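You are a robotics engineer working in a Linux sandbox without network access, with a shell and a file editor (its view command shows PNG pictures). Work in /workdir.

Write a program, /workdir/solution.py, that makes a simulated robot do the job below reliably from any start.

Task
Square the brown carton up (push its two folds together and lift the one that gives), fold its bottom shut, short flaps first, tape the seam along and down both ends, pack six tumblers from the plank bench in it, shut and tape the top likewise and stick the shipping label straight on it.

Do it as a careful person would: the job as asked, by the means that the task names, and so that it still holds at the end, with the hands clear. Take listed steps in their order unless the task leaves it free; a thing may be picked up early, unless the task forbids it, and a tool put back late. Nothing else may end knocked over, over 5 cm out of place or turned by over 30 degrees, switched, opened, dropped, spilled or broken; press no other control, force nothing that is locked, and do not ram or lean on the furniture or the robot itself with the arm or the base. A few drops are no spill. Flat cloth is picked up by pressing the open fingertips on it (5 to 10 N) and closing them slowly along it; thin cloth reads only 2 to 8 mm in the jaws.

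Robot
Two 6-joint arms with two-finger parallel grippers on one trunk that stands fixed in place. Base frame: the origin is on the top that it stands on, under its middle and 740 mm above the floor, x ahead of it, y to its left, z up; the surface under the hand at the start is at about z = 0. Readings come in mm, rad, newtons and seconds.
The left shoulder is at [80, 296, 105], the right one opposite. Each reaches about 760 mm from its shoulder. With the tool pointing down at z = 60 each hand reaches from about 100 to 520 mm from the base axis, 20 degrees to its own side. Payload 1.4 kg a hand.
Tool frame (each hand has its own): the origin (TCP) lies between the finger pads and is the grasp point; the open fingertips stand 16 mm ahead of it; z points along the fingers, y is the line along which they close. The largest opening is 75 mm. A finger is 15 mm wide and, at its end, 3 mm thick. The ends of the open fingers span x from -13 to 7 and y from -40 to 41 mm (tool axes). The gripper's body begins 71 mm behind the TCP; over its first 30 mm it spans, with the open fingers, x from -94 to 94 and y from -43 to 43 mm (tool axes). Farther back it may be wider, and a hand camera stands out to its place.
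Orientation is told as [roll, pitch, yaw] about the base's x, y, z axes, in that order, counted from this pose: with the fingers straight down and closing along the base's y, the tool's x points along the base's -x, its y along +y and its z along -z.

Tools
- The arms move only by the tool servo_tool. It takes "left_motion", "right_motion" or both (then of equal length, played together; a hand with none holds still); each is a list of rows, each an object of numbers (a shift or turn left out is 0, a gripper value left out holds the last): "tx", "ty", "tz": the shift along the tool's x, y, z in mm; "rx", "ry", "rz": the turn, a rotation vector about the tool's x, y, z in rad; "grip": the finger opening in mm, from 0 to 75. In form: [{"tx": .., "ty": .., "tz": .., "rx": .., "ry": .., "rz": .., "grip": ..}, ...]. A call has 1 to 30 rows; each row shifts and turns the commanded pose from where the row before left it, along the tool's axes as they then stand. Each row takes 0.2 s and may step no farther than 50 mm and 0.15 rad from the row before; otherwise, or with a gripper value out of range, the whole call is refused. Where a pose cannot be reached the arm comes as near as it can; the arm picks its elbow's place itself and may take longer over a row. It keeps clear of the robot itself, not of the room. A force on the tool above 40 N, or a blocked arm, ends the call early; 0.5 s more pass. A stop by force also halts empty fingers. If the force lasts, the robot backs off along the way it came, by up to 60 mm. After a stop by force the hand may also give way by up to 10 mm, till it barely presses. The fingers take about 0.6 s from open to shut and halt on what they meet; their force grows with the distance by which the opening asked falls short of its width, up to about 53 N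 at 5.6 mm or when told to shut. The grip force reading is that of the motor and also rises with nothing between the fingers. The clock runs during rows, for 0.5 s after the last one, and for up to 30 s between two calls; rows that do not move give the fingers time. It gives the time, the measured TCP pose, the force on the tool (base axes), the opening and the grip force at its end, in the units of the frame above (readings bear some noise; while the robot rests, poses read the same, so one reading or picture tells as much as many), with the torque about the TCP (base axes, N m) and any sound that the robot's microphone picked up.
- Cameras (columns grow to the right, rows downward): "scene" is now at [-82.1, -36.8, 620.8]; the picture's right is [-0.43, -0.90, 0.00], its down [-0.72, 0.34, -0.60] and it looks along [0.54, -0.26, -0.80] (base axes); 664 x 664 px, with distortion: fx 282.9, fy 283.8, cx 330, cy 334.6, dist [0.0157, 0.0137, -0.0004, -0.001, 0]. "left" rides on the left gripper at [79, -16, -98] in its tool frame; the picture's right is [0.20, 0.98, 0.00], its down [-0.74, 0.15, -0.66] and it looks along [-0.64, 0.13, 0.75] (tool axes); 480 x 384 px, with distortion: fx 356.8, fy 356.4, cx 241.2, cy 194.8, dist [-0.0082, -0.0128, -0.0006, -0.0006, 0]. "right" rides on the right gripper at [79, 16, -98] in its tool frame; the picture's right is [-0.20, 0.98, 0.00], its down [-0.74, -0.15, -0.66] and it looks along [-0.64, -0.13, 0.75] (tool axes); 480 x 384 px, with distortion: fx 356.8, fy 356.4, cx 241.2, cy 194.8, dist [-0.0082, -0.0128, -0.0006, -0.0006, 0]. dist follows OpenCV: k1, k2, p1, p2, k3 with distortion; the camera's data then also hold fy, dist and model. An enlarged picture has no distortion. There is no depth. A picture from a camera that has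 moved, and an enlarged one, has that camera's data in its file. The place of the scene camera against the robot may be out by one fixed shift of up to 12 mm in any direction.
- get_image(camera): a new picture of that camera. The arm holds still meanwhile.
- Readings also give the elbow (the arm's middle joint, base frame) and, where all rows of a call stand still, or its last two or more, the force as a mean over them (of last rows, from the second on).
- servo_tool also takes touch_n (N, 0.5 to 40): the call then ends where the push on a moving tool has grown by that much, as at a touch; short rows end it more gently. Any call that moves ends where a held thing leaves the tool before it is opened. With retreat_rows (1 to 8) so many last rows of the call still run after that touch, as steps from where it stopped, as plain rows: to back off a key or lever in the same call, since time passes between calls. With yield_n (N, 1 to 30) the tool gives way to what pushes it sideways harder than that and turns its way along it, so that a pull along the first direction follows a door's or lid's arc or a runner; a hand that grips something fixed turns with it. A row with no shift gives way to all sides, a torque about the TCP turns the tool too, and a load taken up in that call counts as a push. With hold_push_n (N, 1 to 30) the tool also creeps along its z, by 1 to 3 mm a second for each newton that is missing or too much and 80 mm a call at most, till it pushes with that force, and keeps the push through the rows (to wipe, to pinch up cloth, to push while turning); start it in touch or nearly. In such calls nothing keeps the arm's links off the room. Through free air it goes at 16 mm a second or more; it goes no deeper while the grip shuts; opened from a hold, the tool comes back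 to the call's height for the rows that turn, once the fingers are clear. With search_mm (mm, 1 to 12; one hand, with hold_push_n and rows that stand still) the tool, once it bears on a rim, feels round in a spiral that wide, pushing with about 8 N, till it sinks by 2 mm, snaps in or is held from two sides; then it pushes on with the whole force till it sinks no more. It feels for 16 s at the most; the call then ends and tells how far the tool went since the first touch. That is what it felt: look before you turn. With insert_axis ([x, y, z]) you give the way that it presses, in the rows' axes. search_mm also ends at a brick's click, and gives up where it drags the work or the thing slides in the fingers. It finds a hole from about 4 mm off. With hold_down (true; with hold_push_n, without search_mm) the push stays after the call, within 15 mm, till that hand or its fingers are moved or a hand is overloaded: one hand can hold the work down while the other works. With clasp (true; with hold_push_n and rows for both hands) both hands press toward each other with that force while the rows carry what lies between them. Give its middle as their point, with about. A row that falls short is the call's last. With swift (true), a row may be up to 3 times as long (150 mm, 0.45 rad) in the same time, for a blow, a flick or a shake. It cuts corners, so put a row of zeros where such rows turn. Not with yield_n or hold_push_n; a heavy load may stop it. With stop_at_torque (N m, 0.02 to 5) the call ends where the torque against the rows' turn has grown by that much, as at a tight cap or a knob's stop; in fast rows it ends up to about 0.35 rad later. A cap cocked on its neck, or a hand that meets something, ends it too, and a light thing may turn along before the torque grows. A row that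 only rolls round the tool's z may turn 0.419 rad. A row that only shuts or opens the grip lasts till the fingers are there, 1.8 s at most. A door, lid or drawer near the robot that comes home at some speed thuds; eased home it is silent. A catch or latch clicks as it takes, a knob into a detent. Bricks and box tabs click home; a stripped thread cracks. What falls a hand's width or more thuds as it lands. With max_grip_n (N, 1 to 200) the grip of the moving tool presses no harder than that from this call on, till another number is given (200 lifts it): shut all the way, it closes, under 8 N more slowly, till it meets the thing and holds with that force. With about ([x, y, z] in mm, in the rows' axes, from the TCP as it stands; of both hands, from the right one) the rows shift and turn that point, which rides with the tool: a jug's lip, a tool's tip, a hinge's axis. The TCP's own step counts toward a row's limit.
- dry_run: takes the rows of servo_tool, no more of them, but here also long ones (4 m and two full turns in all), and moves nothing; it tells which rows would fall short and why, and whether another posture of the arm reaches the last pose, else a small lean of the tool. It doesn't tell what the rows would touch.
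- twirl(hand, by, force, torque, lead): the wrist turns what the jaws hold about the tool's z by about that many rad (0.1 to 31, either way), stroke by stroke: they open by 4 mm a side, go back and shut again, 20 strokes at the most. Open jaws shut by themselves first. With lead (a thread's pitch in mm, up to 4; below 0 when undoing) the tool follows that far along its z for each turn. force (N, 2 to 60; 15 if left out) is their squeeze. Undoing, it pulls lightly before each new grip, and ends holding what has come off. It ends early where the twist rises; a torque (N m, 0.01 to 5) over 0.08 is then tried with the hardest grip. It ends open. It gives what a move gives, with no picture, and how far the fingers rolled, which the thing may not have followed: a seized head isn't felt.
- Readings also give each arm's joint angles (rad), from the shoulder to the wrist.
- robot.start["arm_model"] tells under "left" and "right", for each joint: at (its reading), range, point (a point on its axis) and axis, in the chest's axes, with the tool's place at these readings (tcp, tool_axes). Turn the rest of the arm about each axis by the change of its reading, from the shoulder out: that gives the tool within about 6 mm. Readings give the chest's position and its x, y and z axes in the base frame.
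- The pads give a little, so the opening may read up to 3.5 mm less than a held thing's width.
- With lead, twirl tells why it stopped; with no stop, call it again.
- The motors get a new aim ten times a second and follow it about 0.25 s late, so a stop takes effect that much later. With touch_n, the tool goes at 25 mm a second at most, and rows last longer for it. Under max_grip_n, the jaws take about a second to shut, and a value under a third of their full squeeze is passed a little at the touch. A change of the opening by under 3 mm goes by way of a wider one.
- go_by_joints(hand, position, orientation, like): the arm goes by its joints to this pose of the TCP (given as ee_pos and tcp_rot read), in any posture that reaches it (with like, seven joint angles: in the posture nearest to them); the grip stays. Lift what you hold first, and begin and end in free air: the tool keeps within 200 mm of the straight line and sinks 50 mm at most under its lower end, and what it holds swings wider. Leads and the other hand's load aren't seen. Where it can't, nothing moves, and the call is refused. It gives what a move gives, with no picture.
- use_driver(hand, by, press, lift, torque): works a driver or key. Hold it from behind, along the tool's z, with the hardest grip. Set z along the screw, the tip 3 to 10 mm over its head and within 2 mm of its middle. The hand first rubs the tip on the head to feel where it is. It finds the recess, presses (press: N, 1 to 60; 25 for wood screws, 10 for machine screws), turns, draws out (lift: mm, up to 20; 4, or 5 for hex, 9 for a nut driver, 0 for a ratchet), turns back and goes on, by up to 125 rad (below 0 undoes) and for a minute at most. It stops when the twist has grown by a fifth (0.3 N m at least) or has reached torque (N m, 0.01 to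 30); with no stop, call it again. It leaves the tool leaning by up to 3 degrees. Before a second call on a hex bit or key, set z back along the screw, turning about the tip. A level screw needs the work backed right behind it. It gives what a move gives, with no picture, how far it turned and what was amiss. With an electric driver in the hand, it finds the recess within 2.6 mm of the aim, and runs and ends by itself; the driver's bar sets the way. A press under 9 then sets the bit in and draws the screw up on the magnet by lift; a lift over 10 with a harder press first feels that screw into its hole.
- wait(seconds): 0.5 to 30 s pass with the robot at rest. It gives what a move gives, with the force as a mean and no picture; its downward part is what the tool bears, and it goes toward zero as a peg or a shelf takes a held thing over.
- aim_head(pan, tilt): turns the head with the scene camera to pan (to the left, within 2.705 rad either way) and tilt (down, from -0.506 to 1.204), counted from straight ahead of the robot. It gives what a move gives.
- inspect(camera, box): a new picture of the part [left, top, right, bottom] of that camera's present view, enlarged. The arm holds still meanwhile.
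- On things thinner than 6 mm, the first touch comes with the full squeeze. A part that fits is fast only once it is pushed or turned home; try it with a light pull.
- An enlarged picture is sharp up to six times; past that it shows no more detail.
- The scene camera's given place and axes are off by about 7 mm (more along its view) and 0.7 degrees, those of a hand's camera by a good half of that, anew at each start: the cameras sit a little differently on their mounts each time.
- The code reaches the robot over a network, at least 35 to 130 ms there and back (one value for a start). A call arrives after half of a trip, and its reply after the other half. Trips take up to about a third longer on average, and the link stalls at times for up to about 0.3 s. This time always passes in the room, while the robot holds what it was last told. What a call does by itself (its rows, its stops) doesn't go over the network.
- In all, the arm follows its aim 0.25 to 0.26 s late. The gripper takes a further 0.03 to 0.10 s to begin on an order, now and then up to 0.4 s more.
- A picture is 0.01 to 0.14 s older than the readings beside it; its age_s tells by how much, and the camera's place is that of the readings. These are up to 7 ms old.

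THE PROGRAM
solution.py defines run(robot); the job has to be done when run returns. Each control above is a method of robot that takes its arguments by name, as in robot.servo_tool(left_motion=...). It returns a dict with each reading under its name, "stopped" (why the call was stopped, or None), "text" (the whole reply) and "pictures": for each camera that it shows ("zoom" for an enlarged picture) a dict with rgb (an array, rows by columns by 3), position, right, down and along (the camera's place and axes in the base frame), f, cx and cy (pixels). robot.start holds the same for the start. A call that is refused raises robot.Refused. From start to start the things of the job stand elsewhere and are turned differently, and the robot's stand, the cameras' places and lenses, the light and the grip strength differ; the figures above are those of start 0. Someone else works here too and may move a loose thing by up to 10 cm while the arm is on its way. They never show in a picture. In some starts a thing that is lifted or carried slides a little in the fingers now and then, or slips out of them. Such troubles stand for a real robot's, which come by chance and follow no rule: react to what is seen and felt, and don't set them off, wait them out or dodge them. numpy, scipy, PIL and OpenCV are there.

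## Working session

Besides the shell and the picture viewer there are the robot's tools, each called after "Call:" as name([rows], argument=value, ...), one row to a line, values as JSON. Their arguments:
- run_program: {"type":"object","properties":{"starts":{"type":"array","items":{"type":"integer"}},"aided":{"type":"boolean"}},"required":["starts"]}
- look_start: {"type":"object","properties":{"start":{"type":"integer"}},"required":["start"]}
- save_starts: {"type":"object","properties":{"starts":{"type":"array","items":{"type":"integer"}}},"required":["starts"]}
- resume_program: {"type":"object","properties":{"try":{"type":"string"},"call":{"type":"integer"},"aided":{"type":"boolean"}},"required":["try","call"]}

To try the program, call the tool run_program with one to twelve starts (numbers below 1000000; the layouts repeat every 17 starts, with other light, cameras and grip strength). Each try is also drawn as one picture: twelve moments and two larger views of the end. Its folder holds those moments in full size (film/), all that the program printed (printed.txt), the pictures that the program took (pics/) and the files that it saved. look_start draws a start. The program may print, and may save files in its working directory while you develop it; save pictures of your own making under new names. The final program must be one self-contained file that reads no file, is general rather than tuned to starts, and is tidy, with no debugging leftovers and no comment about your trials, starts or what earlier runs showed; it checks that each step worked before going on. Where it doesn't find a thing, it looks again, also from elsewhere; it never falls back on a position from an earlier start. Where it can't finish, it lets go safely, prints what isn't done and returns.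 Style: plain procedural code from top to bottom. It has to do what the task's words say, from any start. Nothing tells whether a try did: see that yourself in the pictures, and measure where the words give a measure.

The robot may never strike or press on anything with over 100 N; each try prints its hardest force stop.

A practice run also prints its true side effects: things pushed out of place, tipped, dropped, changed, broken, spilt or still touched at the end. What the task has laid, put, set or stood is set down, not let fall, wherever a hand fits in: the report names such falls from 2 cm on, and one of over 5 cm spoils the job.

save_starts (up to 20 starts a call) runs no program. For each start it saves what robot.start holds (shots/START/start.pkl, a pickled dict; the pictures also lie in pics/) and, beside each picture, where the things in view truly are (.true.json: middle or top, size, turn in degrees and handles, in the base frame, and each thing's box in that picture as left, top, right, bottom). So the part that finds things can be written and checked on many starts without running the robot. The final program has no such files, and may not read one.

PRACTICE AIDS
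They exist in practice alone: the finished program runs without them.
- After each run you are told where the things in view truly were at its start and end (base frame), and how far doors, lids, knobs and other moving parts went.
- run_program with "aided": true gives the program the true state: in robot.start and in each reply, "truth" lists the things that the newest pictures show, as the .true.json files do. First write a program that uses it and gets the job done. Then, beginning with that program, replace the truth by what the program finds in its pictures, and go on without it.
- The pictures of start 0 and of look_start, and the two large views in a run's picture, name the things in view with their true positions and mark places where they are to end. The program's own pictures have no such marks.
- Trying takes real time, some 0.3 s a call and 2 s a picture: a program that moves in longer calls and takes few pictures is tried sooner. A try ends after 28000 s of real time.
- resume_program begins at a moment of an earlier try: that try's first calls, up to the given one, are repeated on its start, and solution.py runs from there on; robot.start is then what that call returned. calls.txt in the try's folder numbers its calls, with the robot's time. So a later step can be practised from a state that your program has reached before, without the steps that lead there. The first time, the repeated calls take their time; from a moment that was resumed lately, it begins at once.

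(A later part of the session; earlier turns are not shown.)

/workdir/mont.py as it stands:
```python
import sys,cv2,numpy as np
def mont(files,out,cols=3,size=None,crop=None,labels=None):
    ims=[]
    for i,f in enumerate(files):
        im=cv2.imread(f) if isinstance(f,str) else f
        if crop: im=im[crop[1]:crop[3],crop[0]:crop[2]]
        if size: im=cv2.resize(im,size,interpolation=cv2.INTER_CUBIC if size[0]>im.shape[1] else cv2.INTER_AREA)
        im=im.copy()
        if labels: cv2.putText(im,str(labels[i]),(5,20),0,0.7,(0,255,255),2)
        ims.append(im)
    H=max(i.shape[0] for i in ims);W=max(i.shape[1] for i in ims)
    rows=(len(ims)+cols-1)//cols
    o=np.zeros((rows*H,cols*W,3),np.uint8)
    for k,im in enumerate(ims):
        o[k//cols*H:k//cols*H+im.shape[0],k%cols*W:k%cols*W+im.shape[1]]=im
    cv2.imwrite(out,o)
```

Call:
run_program(starts=[9], aided=true)

```text
start 9: the program crashed; ended at 0 s after 1 calls; force stops 0; side effects: none; picture: runs/003_start9/film.png
truly, at the start (base frame, mm): tumbler middle [189.0, 83.0, 29.0], turned -100.0 degrees; brown carton inside top [94.0, -78.0, 74.0], turned -91.0 degrees; tumbler middle [343.0, -130.0, 29.0], turned -110.0 degrees; tumbler middle [199.0, 161.0, 29.0], turned -60.0 degrees; tumbler middle [369.0, 267.0, 29.0], turned -89.0 degrees; tumbler middle [278.0, 168.0, 29.0], turned -63.0 degrees; tumbler middle [208.0, 301.0, 29.0], turned -79.0 degrees; shipping label middle [312.0, 22.0, 75.0], turned -81.0 degrees; carton leaflet middle [588.0, -196.0, 133.0], turned -88.0 degrees; brown carton back top flap middle [213.0, -220.0, 11.0], turned to 0.0 degrees (shut 90.0, open 0.0); red tape gun middle [194.0, -430.0, 29.0], turned 0.0 degrees; label feeder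 middle [344.0, 26.0, 38.0], turned -81.0 degrees; brown carton back wall middle [132.0, -219.0, 11.0], turned to 178.0 degrees (shut 90.0, open 0.0); brown carton front top flap middle [215.0, -80.0, 2.0], turned to 0.0 degrees (shut 90.0, open 0.0); brown carton left top flap middle [212.0, -50.0, 8.0], turned to 0.0 degrees (shut 90.0, open 0.0); brown carton back bottom flap middle [51.0, -218.0, 11.0], turned to 0.0 degrees (shut 90.0, open 0.0)
truly, at the end (base frame, mm): tumbler middle [189.0, 83.0, 29.0], turned -100.0 degrees; brown carton inside top [94.0, -78.0, 74.0], turned -91.0 degrees; tumbler middle [343.0, -130.0, 29.0], turned -110.0 degrees; tumbler middle [199.0, 161.0, 29.0], turned -60.0 degrees; tumbler middle [369.0, 267.0, 29.0], turned -89.0 degrees; tumbler middle [278.0, 168.0, 29.0], turned -63.0 degrees; tumbler middle [208.0, 301.0, 29.0], turned -79.0 degrees; shipping label middle [312.0, 22.0, 75.0], turned -81.0 degrees; carton leaflet middle [588.0, -196.0, 133.0], turned -88.0 degrees; brown carton back top flap middle [213.0, -220.0, 11.0], turned to 0.0 degrees (shut 90.0, open 0.0); red tape gun middle [194.0, -430.0, 29.0], turned 0.0 degrees; label feeder middle [344.0, 26.0, 38.0], turned -81.0 degrees; brown carton back wall middle [132.0, -219.0, 11.0], turned to 178.0 degrees (shut 90.0, open 0.0); brown carton front top flap middle [215.0, -80.0, 2.0], turned to 0.0 degrees (shut 90.0, open 0.0); brown carton left top flap middle [212.0, -50.0, 8.0], turned to 0.0 degrees (shut 90.0, open 0.0); brown carton back bottom flap middle [51.0, -218.0, 11.0], turned to 0.0 degrees (shut 90.0, open 0.0)
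truly, parts that move: brown carton back top flap turns from 90 (shut) to 0 (open) degrees: 0 at the start, 0 to 0 on the way, 0 at the end; brown carton back wall turns from 90 (shut) to 0 (open) degrees: 178 at the start, 178 to 178 on the way, 178 at the end; brown carton front top flap turns from 90 (shut) to 0 (open) degrees: 0 at the start, 0 to 0 on the way, 0 at the end; brown carton left top flap turns from 90 (shut) to 0 (open) degrees: 0 at the start, 0 to 0 on the way, 0 at the end; brown carton back bottom flap turns from 90 (shut) to 0 (open) degrees: 0 at the start, 0 to 0 on the way, 0 at the end
/workdir/runs/003_start9 ['.link', 'solution.py', 'printed.txt', 'pics'] True 2
['stopped', 'text', 'clock', 'left_ee_pos', 'left_tcp_rot', 'left_force', 'left_torque', 'left_finger_gap', 'left_grip_force', 'left_joint angles', 'left_elbow', 'right_ee_pos', 'right_tcp_rot', 'right_force', 'right_torque', 'right_finger_gap', 'right_grip_force', 'right_joint angles', 'right_elbow', 'chest position', 'chest axes', 'head pan, tilt', 'truth', 'pictures', 'arm_model']
['Refused', 'start']
Traceback (most recent call last):
  File "solution.py", line 7, in run
    r=robot.go_by_joints(hand='right', position=[150,-620,330], orientation=[0,0,-1.2])
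Refused: it found no way there; nothing moved
```

```bash
cd /workdir; cat > kin.py <<'E'
import numpy as np
from scipy.spatial.transform import Rotation as Rot
R0 = np.diag([-1.0, 1.0, -1.0])
SIDE = {'left': 1, 'right': -1}
LO = np.array([-2.583, -1.536, 0.035, -1.536, 0.035, -2.059])
HI = np.array([3.019, 2.059, 3.054, 1.536, 3.107, 2.059])
UPPER, FORE, BEND, WRIST, HAND, CRANK = 264.0, 252.2, 0.2402, 74.0, 166.3, 44.0
def rx(a): return Rot.from_rotvec([a,0,0]).as_matrix()
def ry(a): return Rot.from_rotvec([0,a,0]).as_matrix()
def rz(a): return Rot.from_rotvec([0,0,a]).as_matrix()
def rpy2R(rpy): return Rot.from_euler('xyz', rpy).as_matrix() @ R0
def R2rpy(R): return Rot.from_matrix(R @ R0.T).as_euler('xyz')
def fk(hand, q, pts=False):
    s = -SIDE[hand]
    b = np.array([60.0, 300.0*SIDE[hand], 105.1])
    A = rz(s*q[0]); p1 = b + A@[20,0,0]
    p2 = p1 + A@ry(q[1])@[0,0,UPPER]
    p3 = p2 + A@ry(q[1]+q[2]-BEND)@[0,0,FORE]
    B = A@ry(q[1]+q[2]+q[3]); w = p3 + B@[0,0,WRIST]
    R = B@rx(s*(q[4]-np.pi/2))@rz(s*q[5])
    p = w + R@[CRANK,0,HAND]
    return (p,R,[p1,p2,p3,w]) if pts else (p,R)
def ik_all(hand, p, R):
    s = -SIDE[hand]
    b = np.array([60.0, 300.0*SIDE[hand], 105.1])
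    w = np.asarray(p,float) - R@[CRANK,0,HAND] - b
    out=[]
    a0 = np.arctan2(w[1],w[0])
    for a in (a0, a0-np.pi*np.sign(a0)):
        A = rz(a); M = A.T@R; wl = A.T@w
        z = M[:,2]
        t = -np.arcsin(np.clip(z[1],-1,1)); pitch = np.arctan2(z[0],z[2])
        N = (ry(pitch)@rx(t)).T@M; roll = np.arctan2(N[1,0],N[0,0])
        u = wl[0]-20-WRIST*np.sin(pitch); v = wl[2]-WRIST*np.cos(pitch)
        c = (u*u+v*v-UPPER**2-FORE**2)/(2*UPPER*FORE)
        e = np.arccos(np.clip(c,-1,1))
        q2 = np.arctan2(u,v)-np.arctan2(FORE*np.sin(e),UPPER+FORE*np.cos(e))
        q3 = e+BEND
        q4 = (pitch-q2-q3+np.pi)%(2*np.pi)-np.pi
        q = np.array([s*a,q2,q3,q4,np.pi/2+s*t,s*roll])
        m = min((q-LO).min(),(HI-q).min(), (1-c)*2 )
        out.append((m,q))
    return out
def ik(hand,p,R):
    return max(ik_all(hand,p,R),key=lambda t:t[0])
E
python3 - <<'E'
import pickle,numpy as np
from kin import *
np.set_printoptions(precision=3,suppress=True)
for s in (0,1,7,12,9):
  d=pickle.load(open(f'/workdir/shots/{s}/start.pkl','rb'))
  for h in ('left','right'):
    m=d['arm_model'][h]; q=np.delete(m['at'],2)
    p,R=fk(h,q)
    print(h,q,p,d[h+'_ee_pos'],R2rpy(R),d[h+'_tcp_rot'],ik(h,d[h+'_ee_pos'],rpy2R(d[h+'_tcp_rot']))[1]-q)
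  print(m['range'],d['pictures']['scene']['position'],d['pictures']['scene']['f'],d['head pan, tilt'])
# max height per radius for tilt
for tilt in (0,0.3,0.6,0.9,1.2,1.57):
    row=[]
    for r in range(100,750,50):
        zs=[z for z in range(0,700,10) if ik('right',[60+r,-300,z],ry(-tilt)@R0)[0]>0.02]
        row.append(f'{r}:{min(zs)}-{max(zs)}' if zs else f'{r}:-')
    print(tilt,' '.join(row))
E
```

```text
left [0.208 0.441 1.254 1.464 1.568 0.208] [386.834 221.371 133.76 ] [386.9, 221.2, 133.8] [0.001 0.017 0.   ] [0.0, 0.017, 0.0] [ 0.     0.001 -0.001  0.    -0.001 -0.   ]
right [0.007 0.452 1.285 1.43  1.566 0.005] [ 396.663 -296.425  122.041] [396.8, -296.6, 122.0] [0.005 0.026 0.003] [0.005, 0.026, 0.003] [-0.     0.001 -0.001  0.    -0.    -0.001]
[[-2.58309, 3.01942], [-1.53589, 2.05949], [0.0, 0.0], [0.03491, 3.05433], [-1.53589, 1.53589], [0.03491, 3.10669], [-2.05949, 2.05949]] [-82.1 -36.8 620.8] 282.9 [-0.442, 0.927]
left [0.007 0.439 1.321 1.395 1.568 0.007] [396.789 296.891 117.276] [396.7, 297.1, 117.2] [-0.003  0.013  0.001] [-0.003, 0.014, 0.0] [-0.001  0.    -0.     0.    -0.    -0.001]
right [0.006 0.451 1.286 1.428 1.567 0.009] [ 396.911 -296.943  122.279] [397.0, -296.9, 122.1] [ 0.004  0.023 -0.003] [0.003, 0.023, -0.003] [ 0.     0.     0.001 -0.001  0.001  0.   ]
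[[-2.58309, 3.01942], [-1.53589, 2.05949], [0.0, 0.0], [0.03491, 3.05433], [-1.53589, 1.53589], [0.03491, 3.10669], [-2.05949, 2.05949]] [-83.8   9.4 611.2] 259.5 [0.122, 1.047]
left [0.208 0.435 1.293 1.426 1.566 0.208] [387.318 220.805 125.823] [387.3, 220.7, 125.8] [-0.002  0.013  0.   ] [-0.002, 0.012, 0.0] [ 0.    -0.001  0.001 -0.001 -0.     0.   ]
right [-1.082  0.371  1.398  1.359  1.574 -1.078] [ 189.595 -627.504  121.113] [189.7, -627.5, 121.0] [-0.012 -0.003 -0.004] [-0.012, -0.003, -0.004] [ 0.     0.001 -0.001  0.     0.     0.   ]
[[-2.58309, 3.01942], [-1.53589, 2.05949], [0.0, 0.0], [0.03491, 3.05433], [-1.53589, 1.53589], [0.03491, 3.10669], [-2.05949, 2.05949]] [-89.5 -58.9 628.3] 258.3 [-0.695, 0.845]
left [0.209 0.44  1.252 1.465 1.566 0.207] [386.677 220.779 134.296] [386.7, 220.7, 134.3] [-0.001  0.016 -0.002] [-0.002, 0.016, -0.002] [-0.    -0.     0.    -0.001 -0.001 -0.001]
right [-1.083  0.372  1.396  1.36   1.584 -1.08 ] [ 188.255 -628.779  121.816] [188.3, -628.9, 121.8] [-0.018  0.005 -0.003] [-0.018, 0.005, -0.002] [ 0.     0.001 -0.001  0.     0.    -0.001]
[[-2.58309, 3.01942], [-1.53589, 2.05949], [0.0, 0.0], [0.03491, 3.05433], [-1.53589, 1.53589], [0.03491, 3.10669], [-2.05949, 2.05949]] [-99.9 -56.3 616.8] 276.6 [-0.752, 0.976]
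left [0.007 0.436 1.321 1.412 1.566 0.008] [392.7   296.702 118.962] [392.6, 296.7, 118.9] [-0.004  0.028  0.001] [-0.004, 0.028, 0.002] [ 0.    -0.     0.001 -0.     0.     0.001]
right [0.007 0.451 1.286 1.427 1.565 0.006] [ 397.333 -296.55   122.016] [397.6, -296.5, 122.1] [0.005 0.022 0.001] [0.005, 0.023, 0.002] [ 0.     0.002 -0.003  0.002  0.    -0.001]
[[-2.58309, 3.01942], [-1.53589, 2.05949], [0.0, 0.0], [0.03491, 3.05433], [-1.53589, 1.53589], [0.03491, 3.10669], [-2.05949, 2.05949]] [-87.2  10.9 608.3] 322.7 [0.148, 1.084]
0 100:0-140 150:0-160 200:0-170 250:0-170 300:0-160 350:0-140 400:0-100 450:0-40 500:- 550:- 600:- 650:- 700:-
0.3 100:0-180 150:0-210 200:0-230 250:0-240 300:0-240 350:0-230 400:0-210 450:0-170 500:0-110 550:- 600:- 650:- 700:-
0.6 100:0-230 150:0-270 200:0-300 250:0-310 300:0-320 350:0-310 400:0-300 450:0-270 500:0-220 550:0-160 600:0-60 650:- 700:-
0.9 100:110-310 150:40-360 200:10-380 250:0-400 300:0-400 350:0-400 400:0-380 450:0-360 500:0-320 550:0-280 600:0-220 650:0-130 700:-
1.2 100:210-420 150:170-450 200:90-470 250:70-480 300:40-480 350:0-470 400:0-460 450:0-440 500:0-410 550:0-370 600:0-330 650:0-270 700:0-180
1.57 100:310-540 150:280-560 200:230-570 250:160-570 300:150-570 350:90-560 400:80-550 450:60-530 500:30-510 550:0-480 600:0-440 650:0-390 700:0-320
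```

```bash
cd /workdir; cat > solution.py <<'E'
import sys; sys.path.insert(0,'/workdir')
import os, time, numpy as np
from kin import *
np.set_printoptions(precision=3,suppress=True)
def run(robot):
    t=time.time()
    p,R=fk('right',[-1.2,-0.3,1.3,1.2,1.57,0])
    r=robot.go_by_joints(hand='right', position=p.tolist(), orientation=R2rpy(R).tolist())
    print(p,R2rpy(R),r['text'], time.time()-t); t=time.time()
    r=robot.inspect(camera='scene', box=[360,80,570,270])
    print(r['text'], time.time()-t); t=time.time()
    print({k:(v if k!='rgb' else v.shape) for k,v in r['pictures']['zoom'].items()})
    r=robot.inspect(camera='scene', box=[360,80,470,190])
    r=robot.inspect(camera='scene', box=[450,80,560,190])
    r=robot.inspect(camera='scene', box=[360,160,470,270])
    r=robot.inspect(camera='scene', box=[450,160,560,270])
    r=robot.inspect(camera='scene', box=[300,230,410,330])
    r=robot.inspect(camera='scene', box=[160,120,290,250])
    r=robot.inspect(camera='scene', box=[320,300,560,480])
    t=time.time()
    r=robot.get_image(camera='scene')
    print(r['text'], time.time()-t); t=time.time()
    for t_ in r.get('truth',[]): print(t_)
    r=robot.servo_tool(left_motion=[{'tz':-10,'rx':0.1,'rz':0.1}]*4)
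    print(r['text'], r.keys(), list(r['pictures']), time.time()-t); t=time.time()
    q=np.delete(r['left_joint angles'],2); p,R=fk('left',q); print(p,R2rpy(R))
    for i in range(3):
        r=robot.servo_tool(left_motion=[{'tz':0}]); print(r['left_ee_pos'],r['left_tcp_rot'],r['left_force'],r['clock'])
    r=robot.dry_run(left_motion=[{'tx':-600}])
    print(r)
    p,R=fk('right',[-1.0,0.1,1.3,1.5,1.57,0])
    r=robot.go_by_joints(hand='right', position=p.tolist(), orientation=R2rpy(R).tolist())
    print(p,R2rpy(R),r['text'], time.time()-t); t=time.time()
    r=robot.get_image(camera='right')
    r=robot.inspect(camera='right',box=[0,0,480,384])
    print({k:(v if k!='rgb' else v.shape) for k,v in r['pictures']['zoom'].items()})
E
```

```text
(no output)
```

Call:
run_program(starts=[9], aided=true)

```text
start 9: the program ran to its end; ended at 7 s after 18 calls; force stops 0; side effects: none; picture: runs/004_start9/film.png
truly, at the start (base frame, mm): tumbler middle [189.0, 83.0, 29.0], turned -100.0 degrees; brown carton inside top [94.0, -78.0, 74.0], turned -91.0 degrees; tumbler middle [343.0, -130.0, 29.0], turned -110.0 degrees; tumbler middle [199.0, 161.0, 29.0], turned -60.0 degrees; tumbler middle [369.0, 267.0, 29.0], turned -89.0 degrees; tumbler middle [278.0, 168.0, 29.0], turned -63.0 degrees; tumbler middle [208.0, 301.0, 29.0], turned -79.0 degrees; shipping label middle [312.0, 22.0, 75.0], turned -81.0 degrees; carton leaflet middle [588.0, -196.0, 133.0], turned -88.0 degrees; brown carton back top flap middle [213.0, -220.0, 11.0], turned to 0.0 degrees (shut 90.0, open 0.0); red tape gun middle [194.0, -430.0, 29.0], turned 0.0 degrees; label feeder middle [344.0, 26.0, 38.0], turned -81.0 degrees; brown carton back wall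 middle [132.0, -219.0, 11.0], turned to 178.0 degrees (shut 90.0, open 0.0); brown carton front top flap middle [215.0, -80.0, 2.0], turned to 0.0 degrees (shut 90.0, open 0.0); brown carton left top flap middle [212.0, -50.0, 8.0], turned to 0.0 degrees (shut 90.0, open 0.0); brown carton back bottom flap middle [51.0, -218.0, 11.0], turned to 0.0 degrees (shut 90.0, open 0.0)
truly, at the end (base frame, mm): tumbler middle [189.0, 83.0, 29.0], turned -100.0 degrees; brown carton inside top [94.0, -78.0, 74.0], turned -91.0 degrees; tumbler middle [343.0, -130.0, 29.0], turned -110.0 degrees; tumbler middle [199.0, 161.0, 29.0], turned -60.0 degrees; tumbler middle [369.0, 267.0, 29.0], turned -89.0 degrees; tumbler middle [278.0, 168.0, 29.0], turned -63.0 degrees; tumbler middle [208.0, 301.0, 29.0], turned -79.0 degrees; shipping label middle [312.0, 22.0, 75.0], turned -81.0 degrees; red tape gun middle [194.0, -430.0, 29.0], turned 0.0 degrees; label feeder middle [344.0, 26.0, 38.0], turned -81.0 degrees; brown carton back top flap middle [213.0, -220.0, 11.0], turned to 0.0 degrees (shut 90.0, open 0.0); brown carton back wall middle [132.0, -219.0, 11.0], turned to 178.0 degrees (shut 90.0, open 0.0); brown carton left top flap middle [212.0, -50.0, 8.0], turned to 0.0 degrees (shut 90.0, open 0.0); brown carton back bottom flap middle [51.0, -218.0, 11.0], turned to 0.0 degrees (shut 90.0, open 0.0); brown carton front top flap middle [215.0, -80.0, 2.0], turned to 0.0 degrees (shut 90.0, open 0.0)
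truly, parts that move: brown carton back top flap turns from 90 (shut) to 0 (open) degrees: 0 at the start, 0 to 0 on the way, 0 at the end; brown carton back wall turns from 90 (shut) to 0 (open) degrees: 178 at the start, 178 to 178 on the way, 178 at the end; brown carton front top flap turns from 90 (shut) to 0 (open) degrees: 0 at the start, 0 to 0 on the way, 0 at the end; brown carton left top flap turns from 90 (shut) to 0 (open) degrees: 0 at the start, 0 to 0 on the way, 0 at the end; brown carton back bottom flap turns from 90 (shut) to 0 (open) degrees: 0 at the start, 0 to 0 on the way, 0 at the end; brown carton left wall turns from 90 (shut) to 0 (open) degrees: 2 at the start, 2 to 2 on the way, 2 at the end
'foot_top_z': [0.0, 58.0]}, {'name': 'tumbler', 'centre': [199.0, 161.0, 29.0], 'size': [49.0, 47.0, 58.0], 'yaw': -60.0, 'tilt': 0, 'foot_top_z': [0.0, 58.0]}, {'name': 'tumbler', 'centre': [369.0, 267.0, 29.0], 'size': [49.0, 47.0, 58.0], 'yaw': -89.0, 'tilt': 0, 'foot_top_z': [0.0, 58.0]}, {'name': 'tumbler', 'centre': [278.0, 168.0, 29.0], 'size': [49.0, 47.0, 58.0], 'yaw': -63.0, 'tilt': 0, 'foot_top_z': [0.0, 58.0]}, {'name': 'tumbler', 'centre': [208.0, 301.0, 29.0], 'size': [49.0, 47.0, 58.0], 'yaw': -79.0, 'tilt': 0, 'foot_top_z': [0.0, 58.0]}, {'name': 'shipping label', 'centre': [312.0, 22.0, 75.0], 'size': [76.0, 100.0, 0.0], 'yaw': -81.0, 'tilt': 0, 'foot_top_z': [74.0, 76.0]}, {'name': 'label feeder', 'centre': [344.0, 26.0, 38.0], 'size': [120.0, 118.0, 75.0], 'yaw': -81.0, 'tilt': 0, 'foot_top_z': [0.0, 75.0]}, {'name': 'red tape gun', 'centre': [194.0, -430.0, 29.0], 'size': [307.0, 125.0, 58.0], 'yaw': 0.0, 'tilt': 0, 'foot_top_z': [0.0, 58.0], 'handles': [[101.0, -448.0, 29.0]]}, {'name': 'brown carton left top flap', 'centre': [212.0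, -50.0, 8.0], 'handles': [[239.0, -50.0, 8.0]], 'moves': 'turns', 'axis': [0.01, 1.0, -0.03], 'pivot': [176.0, -49.0, 8.0], 'now': 0.0, 'shut_open': [90.0, 0.0]}, {'name': 'brown carton front top flap', 'centre': [215.0, -80.0, 2.0], 'handles': [[242.0, -80.0, 2.0]], 'moves': 'turns', 'axis': [-0.01, -1.0, 0.0], 'pivot': [179.0, -80.0, 2.0], 'now': 0.0, 'shut_open': [90.0, 0.0]}], 'pictures': {}}
[ 218.054 -545.91   224.693] [ 0.001 -0.242 -1.   ] clock: 7.0
left_ee_pos: [392.7, 298.0, 139.3]
left_tcp_rot: [-0.224, 0.0, -0.217]
left_force: [-0.2, -0.2, 0.3]
left_torque: [-0.01, 0.0, 0.02]
left_finger_gap: 75.3
left_grip_force: 0.0
left_joint angles: [-0.063, 0.468, 0.0, 1.206, 1.531, 1.356, -0.286]
left_elbow: [199.4, 308.1, 341.4]
right_ee_pos: [218.1, -548.5, 221.7]
right_tcp_rot: [0.0, -0.239, -1.005]
right_force: [-0.2, -1.1, 0.1]
right_torque: [-0.03, 0.0, -0.01]
right_finger_gap: 75.2
right_grip_force: 0.0
right_joint angles: [-1.004, 0.106, 0.0, 1.307, 1.491, 1.571, 0.002]
right_elbow: [85.7, -341.1, 366.2]
chest position: [-0.0, -0.1, 105.0]
chest axes: [[1.0, 0.0001, 0.0], [-0.0001, 1.0, 0.0], [0.0, 0.0, 1.0]]
head pan, tilt: [0.148, 1.084] 2.8881947994232178
{'position': array([ 179.2, -455.7,  298.3]), 'right': array([0.932, 0.359, 0.048]), 'down': array([ 0.172, -0.557,  0.813]), 'along': array([ 0.318, -0.749, -0.581]), 'f': 351.3, 'cx': 240.8, 'cy': 194.5, 'age_s': 0.04, 'rgb': (384, 480, 3)}
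```

```bash
cd /workdir/runs/004_start9; ls . pics film; cat calls.txt | cut -c1-200; cut -c1-330 printed.txt | grep -v -e elbow -e chest -e torque -e grip_force -e gap
```

```text
.:
calls.txt
film
film.png
pics
printed.txt
solution.py

film:
00_0s.png
01_0s.png
02_0s.png
03_2s.png
04_2s.png
05_2s.png
06_2s.png
07_2s.png
08_2s.png
09_7s.png
10_7s.png
11_7s.png

pics:
000_left.json
000_left.png
000_right.json
000_right.png
000_scene.json
000_scene.png
002_zoom.json
002_zoom.png
003_zoom.json
003_zoom.png
004_zoom.json
004_zoom.png
005_zoom.json
005_zoom.png
006_zoom.json
006_zoom.png
007_zoom.json
007_zoom.png
008_zoom.json
008_zoom.png
009_zoom.json
009_zoom.png
010_scene.json
010_scene.png
017_right.json
017_right.png
018_zoom.json
018_zoom.png
1 1.6 s go_by_joints
2 1.6 s inspect
3 1.7 s inspect
4 1.8 s inspect
5 1.9 s inspect
6 2.0 s inspect
7 2.1 s inspect
8 2.2 s inspect
9 2.2 s inspect
10 2.3 s get_image
11 3.5 s servo_tool
12 4.3 s servo_tool
13 5.1 s servo_tool
14 5.9 s servo_tool
15 5.9 s dry_run
16 7.0 s go_by_joints
17 7.0 s get_image
18 7.1 s inspect
[ 163.062 -564.725  363.157] [ 0.001 -0.942 -1.2  ] clock: 1.6
left_ee_pos: [392.6, 296.5, 118.9]
left_tcp_rot: [-0.005, 0.028, 0.0]
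left_force: [-0.2, 0.3, 0.0]
left_joint angles: [0.007, 0.436, 0.0, 1.321, 1.412, 1.566, 0.007]
right_ee_pos: [163.4, -565.6, 361.7]
right_tcp_rot: [-0.016, -0.937, -1.185]
right_force: [1.2, -0.8, 3.8]
right_joint angles: [-1.192, -0.297, 0.0, 1.302, 1.199, 1.58, -0.005]
head pan, tilt: [0.148, 1.084] 1.273294448852539
3.20 times; it has an f, cx and cy of its own 1.1789684295654297
{'position': array([-87.2,  11. , 608.3]), 'right': array([ 0.148, -0.989,  0.   ]), 'down': array([-0.874, -0.131, -0.468]), 'along': array([ 0.463,  0.069, -0.884]), 'f': 1032.6, 'cx': -95.4, 'cy': 833.6, 'age_s': 0.017, 'rgb': (664, 664, 3)}
taken 0.8220796585083008
{'name': 'brown carton', 'centre': [134.0, -79.0, 2.0], 'size': [200.0, 91.0, 4.0], 'yaw': -91.0, 'tilt': 0, 'foot_top_z': [0.0, 4.0]}
{'name': 'tumbler', 'centre': [189.0, 83.0, 29.0], 'size': [49.0, 47.0, 58.0], 'yaw': -100.0, 'tilt': 0, 'foot_top_z': [0.0, 58.0]}
{'name': 'brown carton inside', 'top': [94.0, -78.0, 74.0], 'size': [188.0, 128.0], 'yaw': -91.0}
{'name': 'tumbler', 'centre': [343.0, -130.0, 29.0], 'size': [49.0, 47.0, 58.0], 'yaw': -110.0, 'tilt': 0, 'foot_top_z': [0.0, 58.0]}
{'name': 'tumbler', 'centre': [199.0, 161.0, 29.0], 'size': [49.0, 47.0, 58.0], 'yaw': -60.0, 'tilt': 0, 'foot_top_z': [0.0, 58.0]}
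{'name': 'tumbler', 'centre': [369.0, 267.0, 29.0], 'size': [49.0, 47.0, 58.0], 'yaw': -89.0, 'tilt': 0, 'foot_top_z': [0.0, 58.0]}
{'name': 'tumbler', 'centre': [278.0, 168.0, 29.0], 'size': [49.0, 47.0, 58.0], 'yaw': -63.0, 'tilt': 0, 'foot_top_z': [0.0, 58.0]}
{'name': 'tumbler', 'centre': [208.0, 301.0, 29.0], 'size': [49.0, 47.0, 58.0], 'yaw': -79.0, 'tilt': 0, 'foot_top_z': [0.0, 58.0]}
{'name': 'shipping label', 'centre': [312.0, 22.0, 75.0], 'size': [76.0, 100.0, 0.0], 'yaw': -81.0, 'tilt': 0, 'foot_top_z': [74.0, 76.0]}
{'name': 'label feeder', 'centre': [344.0, 26.0, 38.0], 'size': [120.0, 118.0, 75.0], 'yaw': -81.0, 'tilt': 0, 'foot_top_z': [0.0, 75.0]}
{'name': 'red tape gun', 'centre': [194.0, -430.0, 29.0], 'size': [307.0, 125.0, 58.0], 'yaw': 0.0, 'tilt': 0, 'foot_top_z': [0.0, 58.0], 'handles': [[101.0, -448.0, 29.0]]}
{'name': 'brown carton left top flap', 'centre': [212.0, -50.0, 8.0], 'handles': [[239.0, -50.0, 8.0]], 'moves': 'turns', 'axis': [0.01, 1.0, -0.03], 'pivot': [176.0, -49.0, 8.0], 'now': 0.0, 'shut_open': [90.0, 0.0]}
{'name': 'brown carton front top flap', 'centre': [215.0, -80.0, 2.0], 'handles': [[242.0, -80.0, 2.0]], 'moves': 'turns', 'axis': [-0.01, -1.0, 0.0], 'pivot': [179.0, -80.0, 2.0], 'now': 0.0, 'shut_open': [90.0, 0.0]}
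{'name': 'brown carton left wall', 'centre': [134.0, -49.0, 8.0], 'moves': 'turns', 'axis': [-1.0, 0.01, 0.0], 'pivot': [133.0, -119.0, 9.0], 'now': 2.0, 'shut_open': [90.0, 0.0]}
clock: 3.5
left_ee_pos: [392.8, 296.9, 139.2]
left_tcp_rot: [-0.224, -0.002, -0.218]
left_force: [5.4, 0.4, 2.3]
left_joint angles: [-0.061, 0.468, 0.0, 1.206, 1.531, 1.356, -0.286]
left hand out of reach, approached as far as the arm can: row 3 (row 3: joint 4 at its end (1 is at the shoulder); short by 10.0 mm and 0.105 rad)
right_ee_pos: [163.1, -565.6, 361.8]
right_tcp_rot: [-0.014, -0.937, -1.187]
right_force: [1.5, 0.6, 0.6]
right_joint angles: [-1.196, -0.297, 0.0, 1.302, 1.201, 1.578, -0.005]
left joints allow a turn about the tool's z of: [1.745, -2.443]
[392.453 296.943 139.186] [-0.224  0.001 -0.218]
[392.7, 297.9, 139.3] [-0.224, 0.0, -0.217] [1.0, -0.4, 0.7] 4.3
[392.7, 297.9, 139.3] [-0.224, 0.0, -0.217] [1.0, -0.3, -0.2] 5.1
[392.7, 297.9, 139.3] [-0.224, 0.0, -0.217] [1.0, -1.5, 0.2] 5.9
{'stopped': None, 'text': 'left hand would fall short: row 1 (row 1: joint 4 at its end (1 is at the shoulder); short by 591.0 mm and 0.0 rad; no clear posture reaches the last pose from here)', 'left hand would fall short': 'row 1 (row 1: joint 4 at its end (1 is at the shoulder); short by 591.0 mm and 0.0 rad; no clear posture
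[ 218.054 -545.91   224.693] [ 0.001 -0.242 -1.   ] clock: 7.0
left_ee_pos: [392.7, 298.0, 139.3]
left_tcp_rot: [-0.224, 0.0, -0.217]
left_force: [-0.2, -0.2, 0.3]
left_joint angles: [-0.063, 0.468, 0.0, 1.206, 1.531, 1.356, -0.286]
right_ee_pos: [218.1, -548.5, 221.7]
right_tcp_rot: [0.0, -0.239, -1.005]
right_force: [-0.2, -1.1, 0.1]
right_joint angles: [-1.004, 0.106, 0.0, 1.307, 1.491, 1.571, 0.002]
head pan, tilt: [0.148, 1.084] 2.8881947994232178
{'position': array([ 179.2, -455.7,  298.3]), 'right': array([0.932, 0.359, 0.048]), 'down': array([ 0.172, -0.557,  0.813]), 'along': array([ 0.318, -0.749, -0.581]), 'f': 351.3, 'cx': 240.8, 'cy': 194.5, 'age_s': 0.04, 'rgb': (384, 480, 3)}
```

View /workdir/runs/004_start9/film.png

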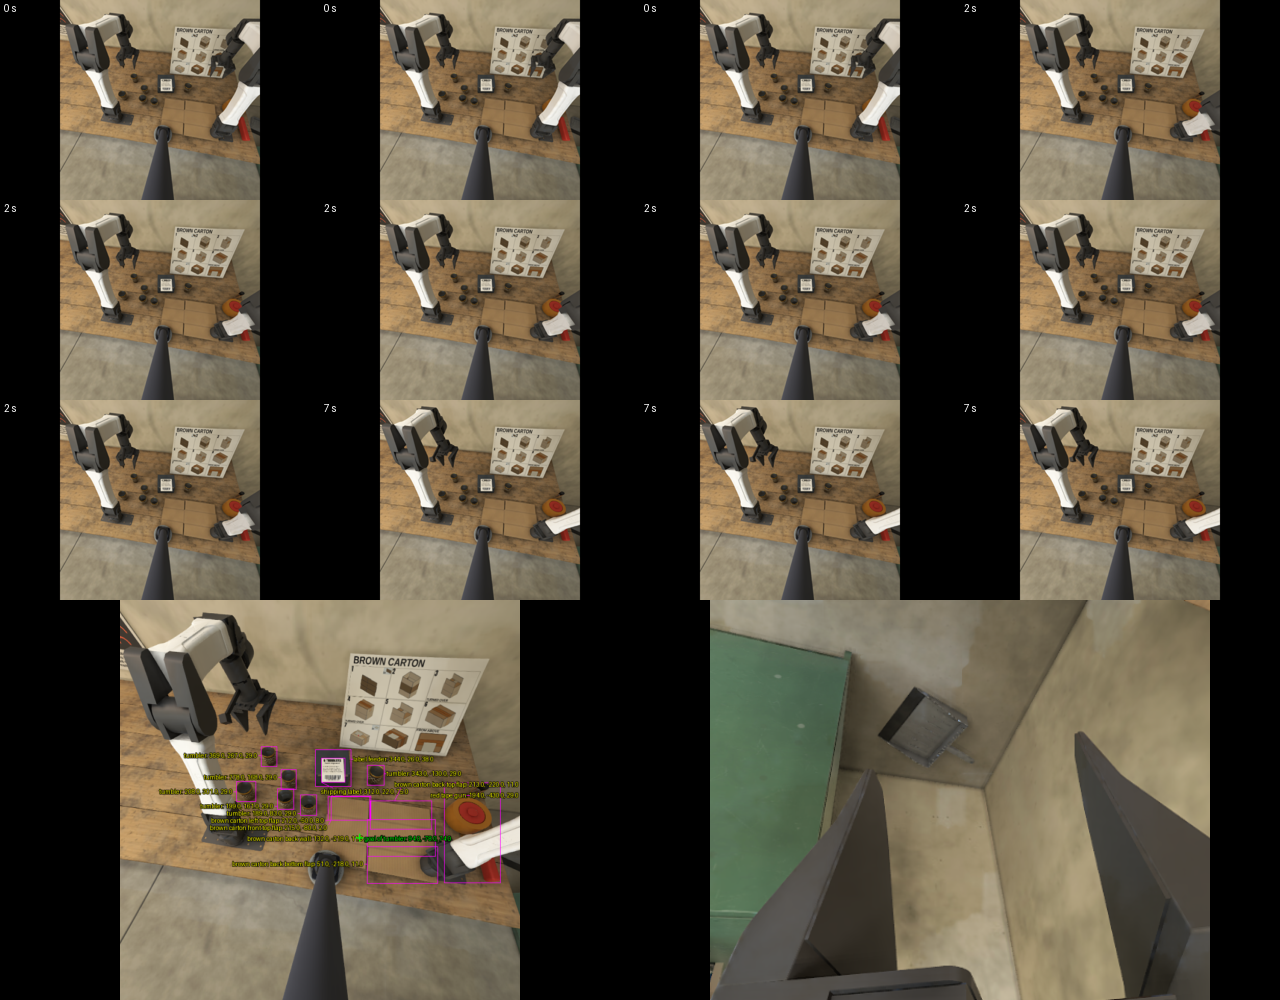

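```bash
cd /workdir; python3 -c "
from mont import *
d='runs/004_start9/pics/'
mont([d+f'00{i}_zoom.png' for i in (3,4,5,6)],'v/a.png',2)
mont([d+f'00{i}_zoom.png' for i in (7,8,9)]+[d+'010_scene.png'],'v/b.png',2)
"
```

```text
(no output)
```

View /workdir/v/a.png

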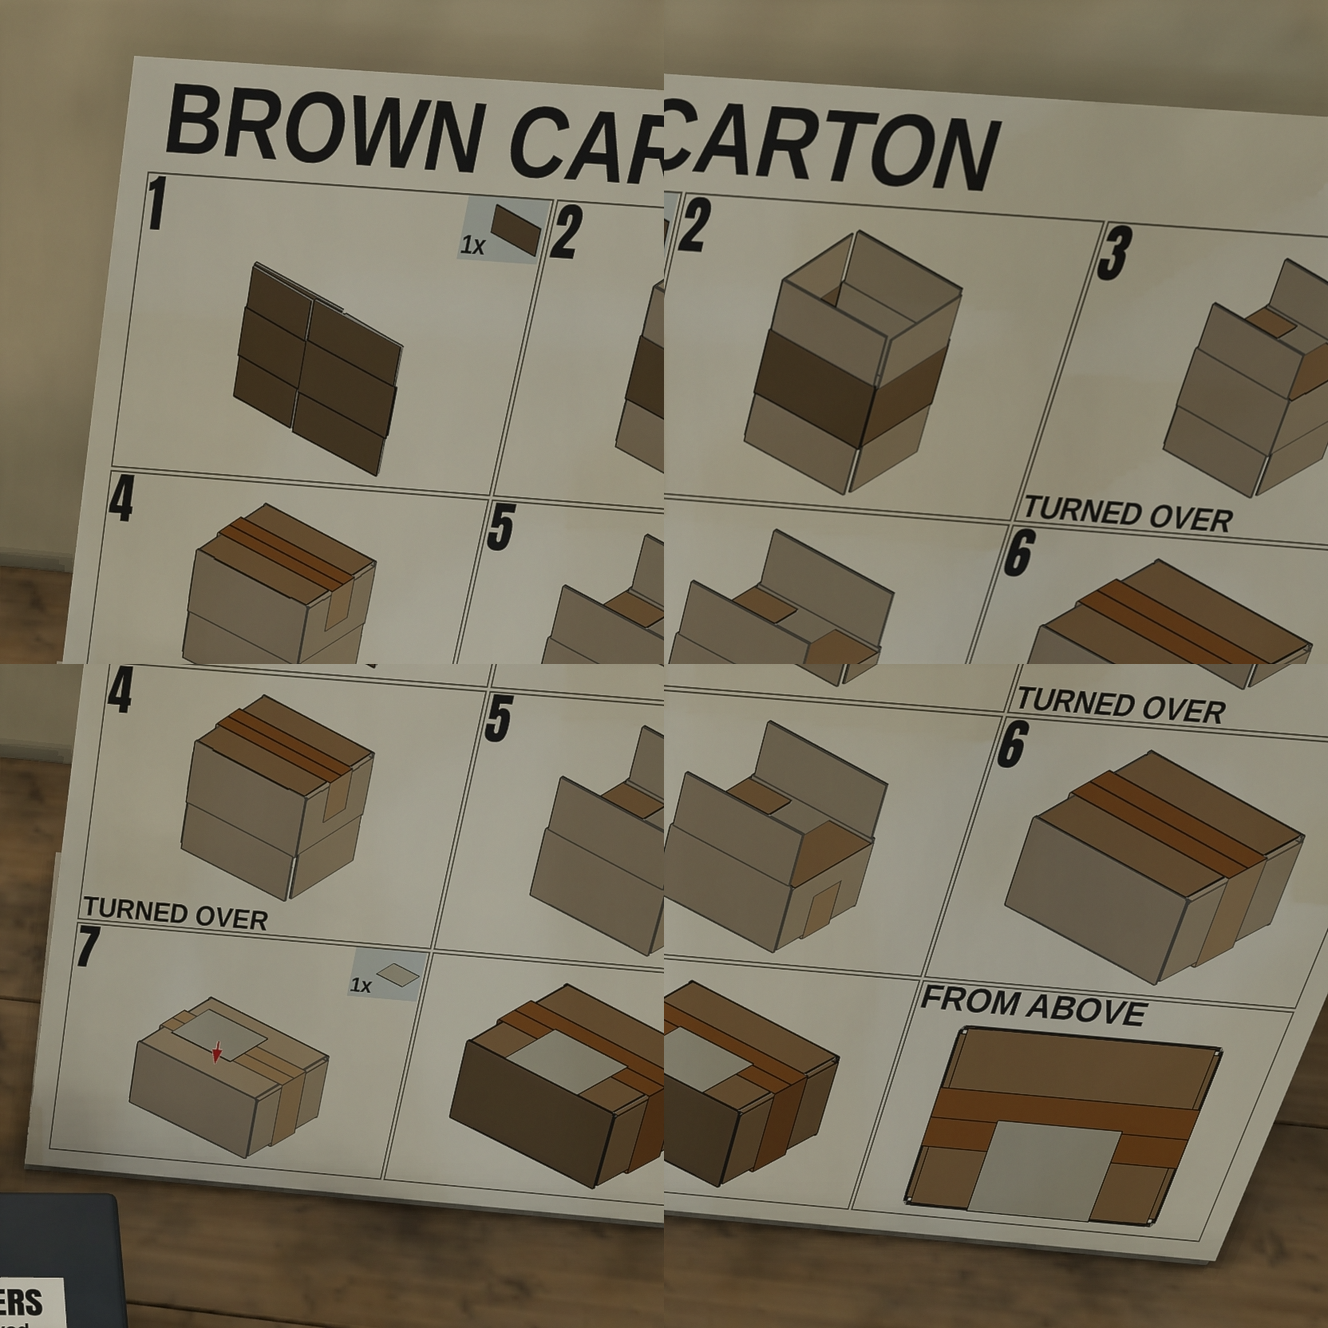

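View /workdir/v/b.png

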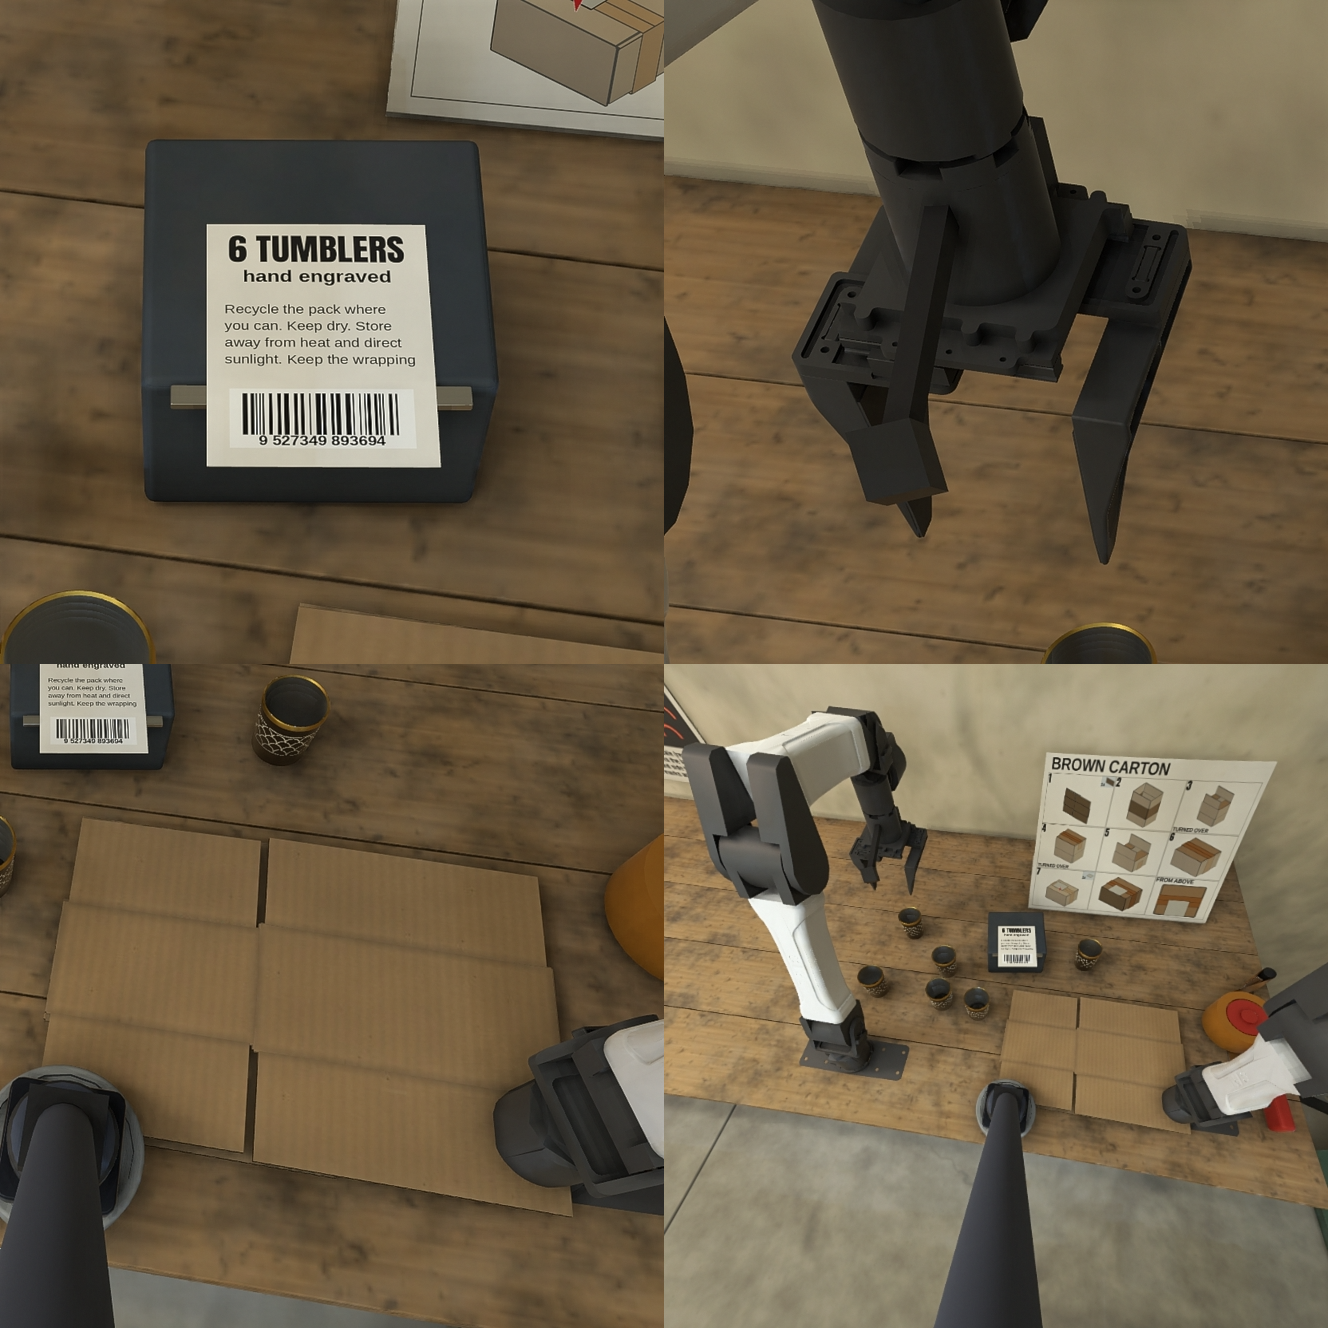

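```bash
cd /workdir; cat > cam.py <<'E'
import numpy as np, cv2, json
def axes(pic): return np.array([pic['right'],pic['down'],pic['along']],float)
def project(pic,P):
    c=(np.asarray(P,float)-pic['position'])@axes(pic).T
    z=np.maximum(c[...,2],1e-6); x,y=c[...,0]/z,c[...,1]/z
    if 'dist' in pic:
        k1,k2,p1,p2,k3=pic['dist']; r2=np.minimum(x*x+y*y,4.0); g=1+r2*(k1+r2*(k2+r2*k3))
        x,y=x*g+2*p1*x*y+p2*(r2+2*x*x), y*g+p1*(r2+2*y*y)+2*p2*x*y
    return np.stack([pic['f']*x+pic['cx'],pic.get('fy',pic['f'])*y+pic['cy']],-1)
def rays(pic,uv):
    uv=np.asarray(uv,float); sh=uv.shape[:-1]
    K=np.array([[pic['f'],0,pic['cx']],[0,pic.get('fy',pic['f']),pic['cy']],[0,0,1]])
    n=cv2.undistortPoints(uv.reshape(-1,1,2),K,np.array(pic.get('dist',np.zeros(5)),float)).reshape(-1,2)
    d=np.c_[n,np.ones(len(n))]@axes(pic)
    return (d/np.linalg.norm(d,axis=1,keepdims=True)).reshape(*sh,3)
def on_plane(pic,uv,z=0):
    d=rays(pic,uv); o=np.asarray(pic['position'],float)
    return o+d*((z-o[2])/d[...,2:3])
def load(path):
    p=json.load(open(path+'.json')); p={k:(np.array(v) if isinstance(v,list) else v) for k,v in p.items()}
    p['rgb']=cv2.imread(path+'.png')[...,::-1].copy(); return p
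def ortho(pic,x0,x1,y0,y1,res=2.0,z=0):
    X,Y=np.meshgrid(np.arange(x1,x0,-res),np.arange(y1,y0,-res),indexing='ij')
    uv=project(pic,np.stack([X,Y,np.full_like(X,z)],-1)).astype(np.float32)
    return cv2.remap(pic['rgb'],uv[...,0],uv[...,1],cv2.INTER_LINEAR)
E
cat > solution.py <<'E'
import sys; sys.path.insert(0,'/workdir')
import os, time, json, numpy as np
from kin import *
from cam import *
np.set_printoptions(precision=3,suppress=True)
def goq(robot,h,q):
    p,R=fk(h,q)
    return robot.go_by_joints(hand=h, position=p.tolist(), orientation=R2rpy(R).tolist(),like=[q[0],q[1],0]+list(q[2:]))
def run(robot):
    goq(robot,'right',[-1.0,-0.6,1.3,1.2,1.57,0])
    goq(robot,'right',[-2.2,-0.3,1.6,1.2,1.57,0])
    goq(robot,'left',[-0.5,-0.6,1.6,1.2,1.57,0])
    T={}
    for pan in (-0.7,0.3):
        robot.aim_head(pan=pan,tilt=0.95)
        r=robot.get_image(camera='scene')
        for t in r['truth']: T[t['name']+(str(t['centre']) if t['name']=='tumbler' else '')]=t
        g=[t for t in r['truth'] if 'gun' in t['name']]
        if g and pan<0:
            u,v=project(r['pictures']['scene'],g[0]['centre'])
            robot.inspect(camera='scene',box=[max(u-65,0),v-65,u+65,v+65])
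    json.dump(T,open('truth.json','w'))
E
```

```text
(no output)
```

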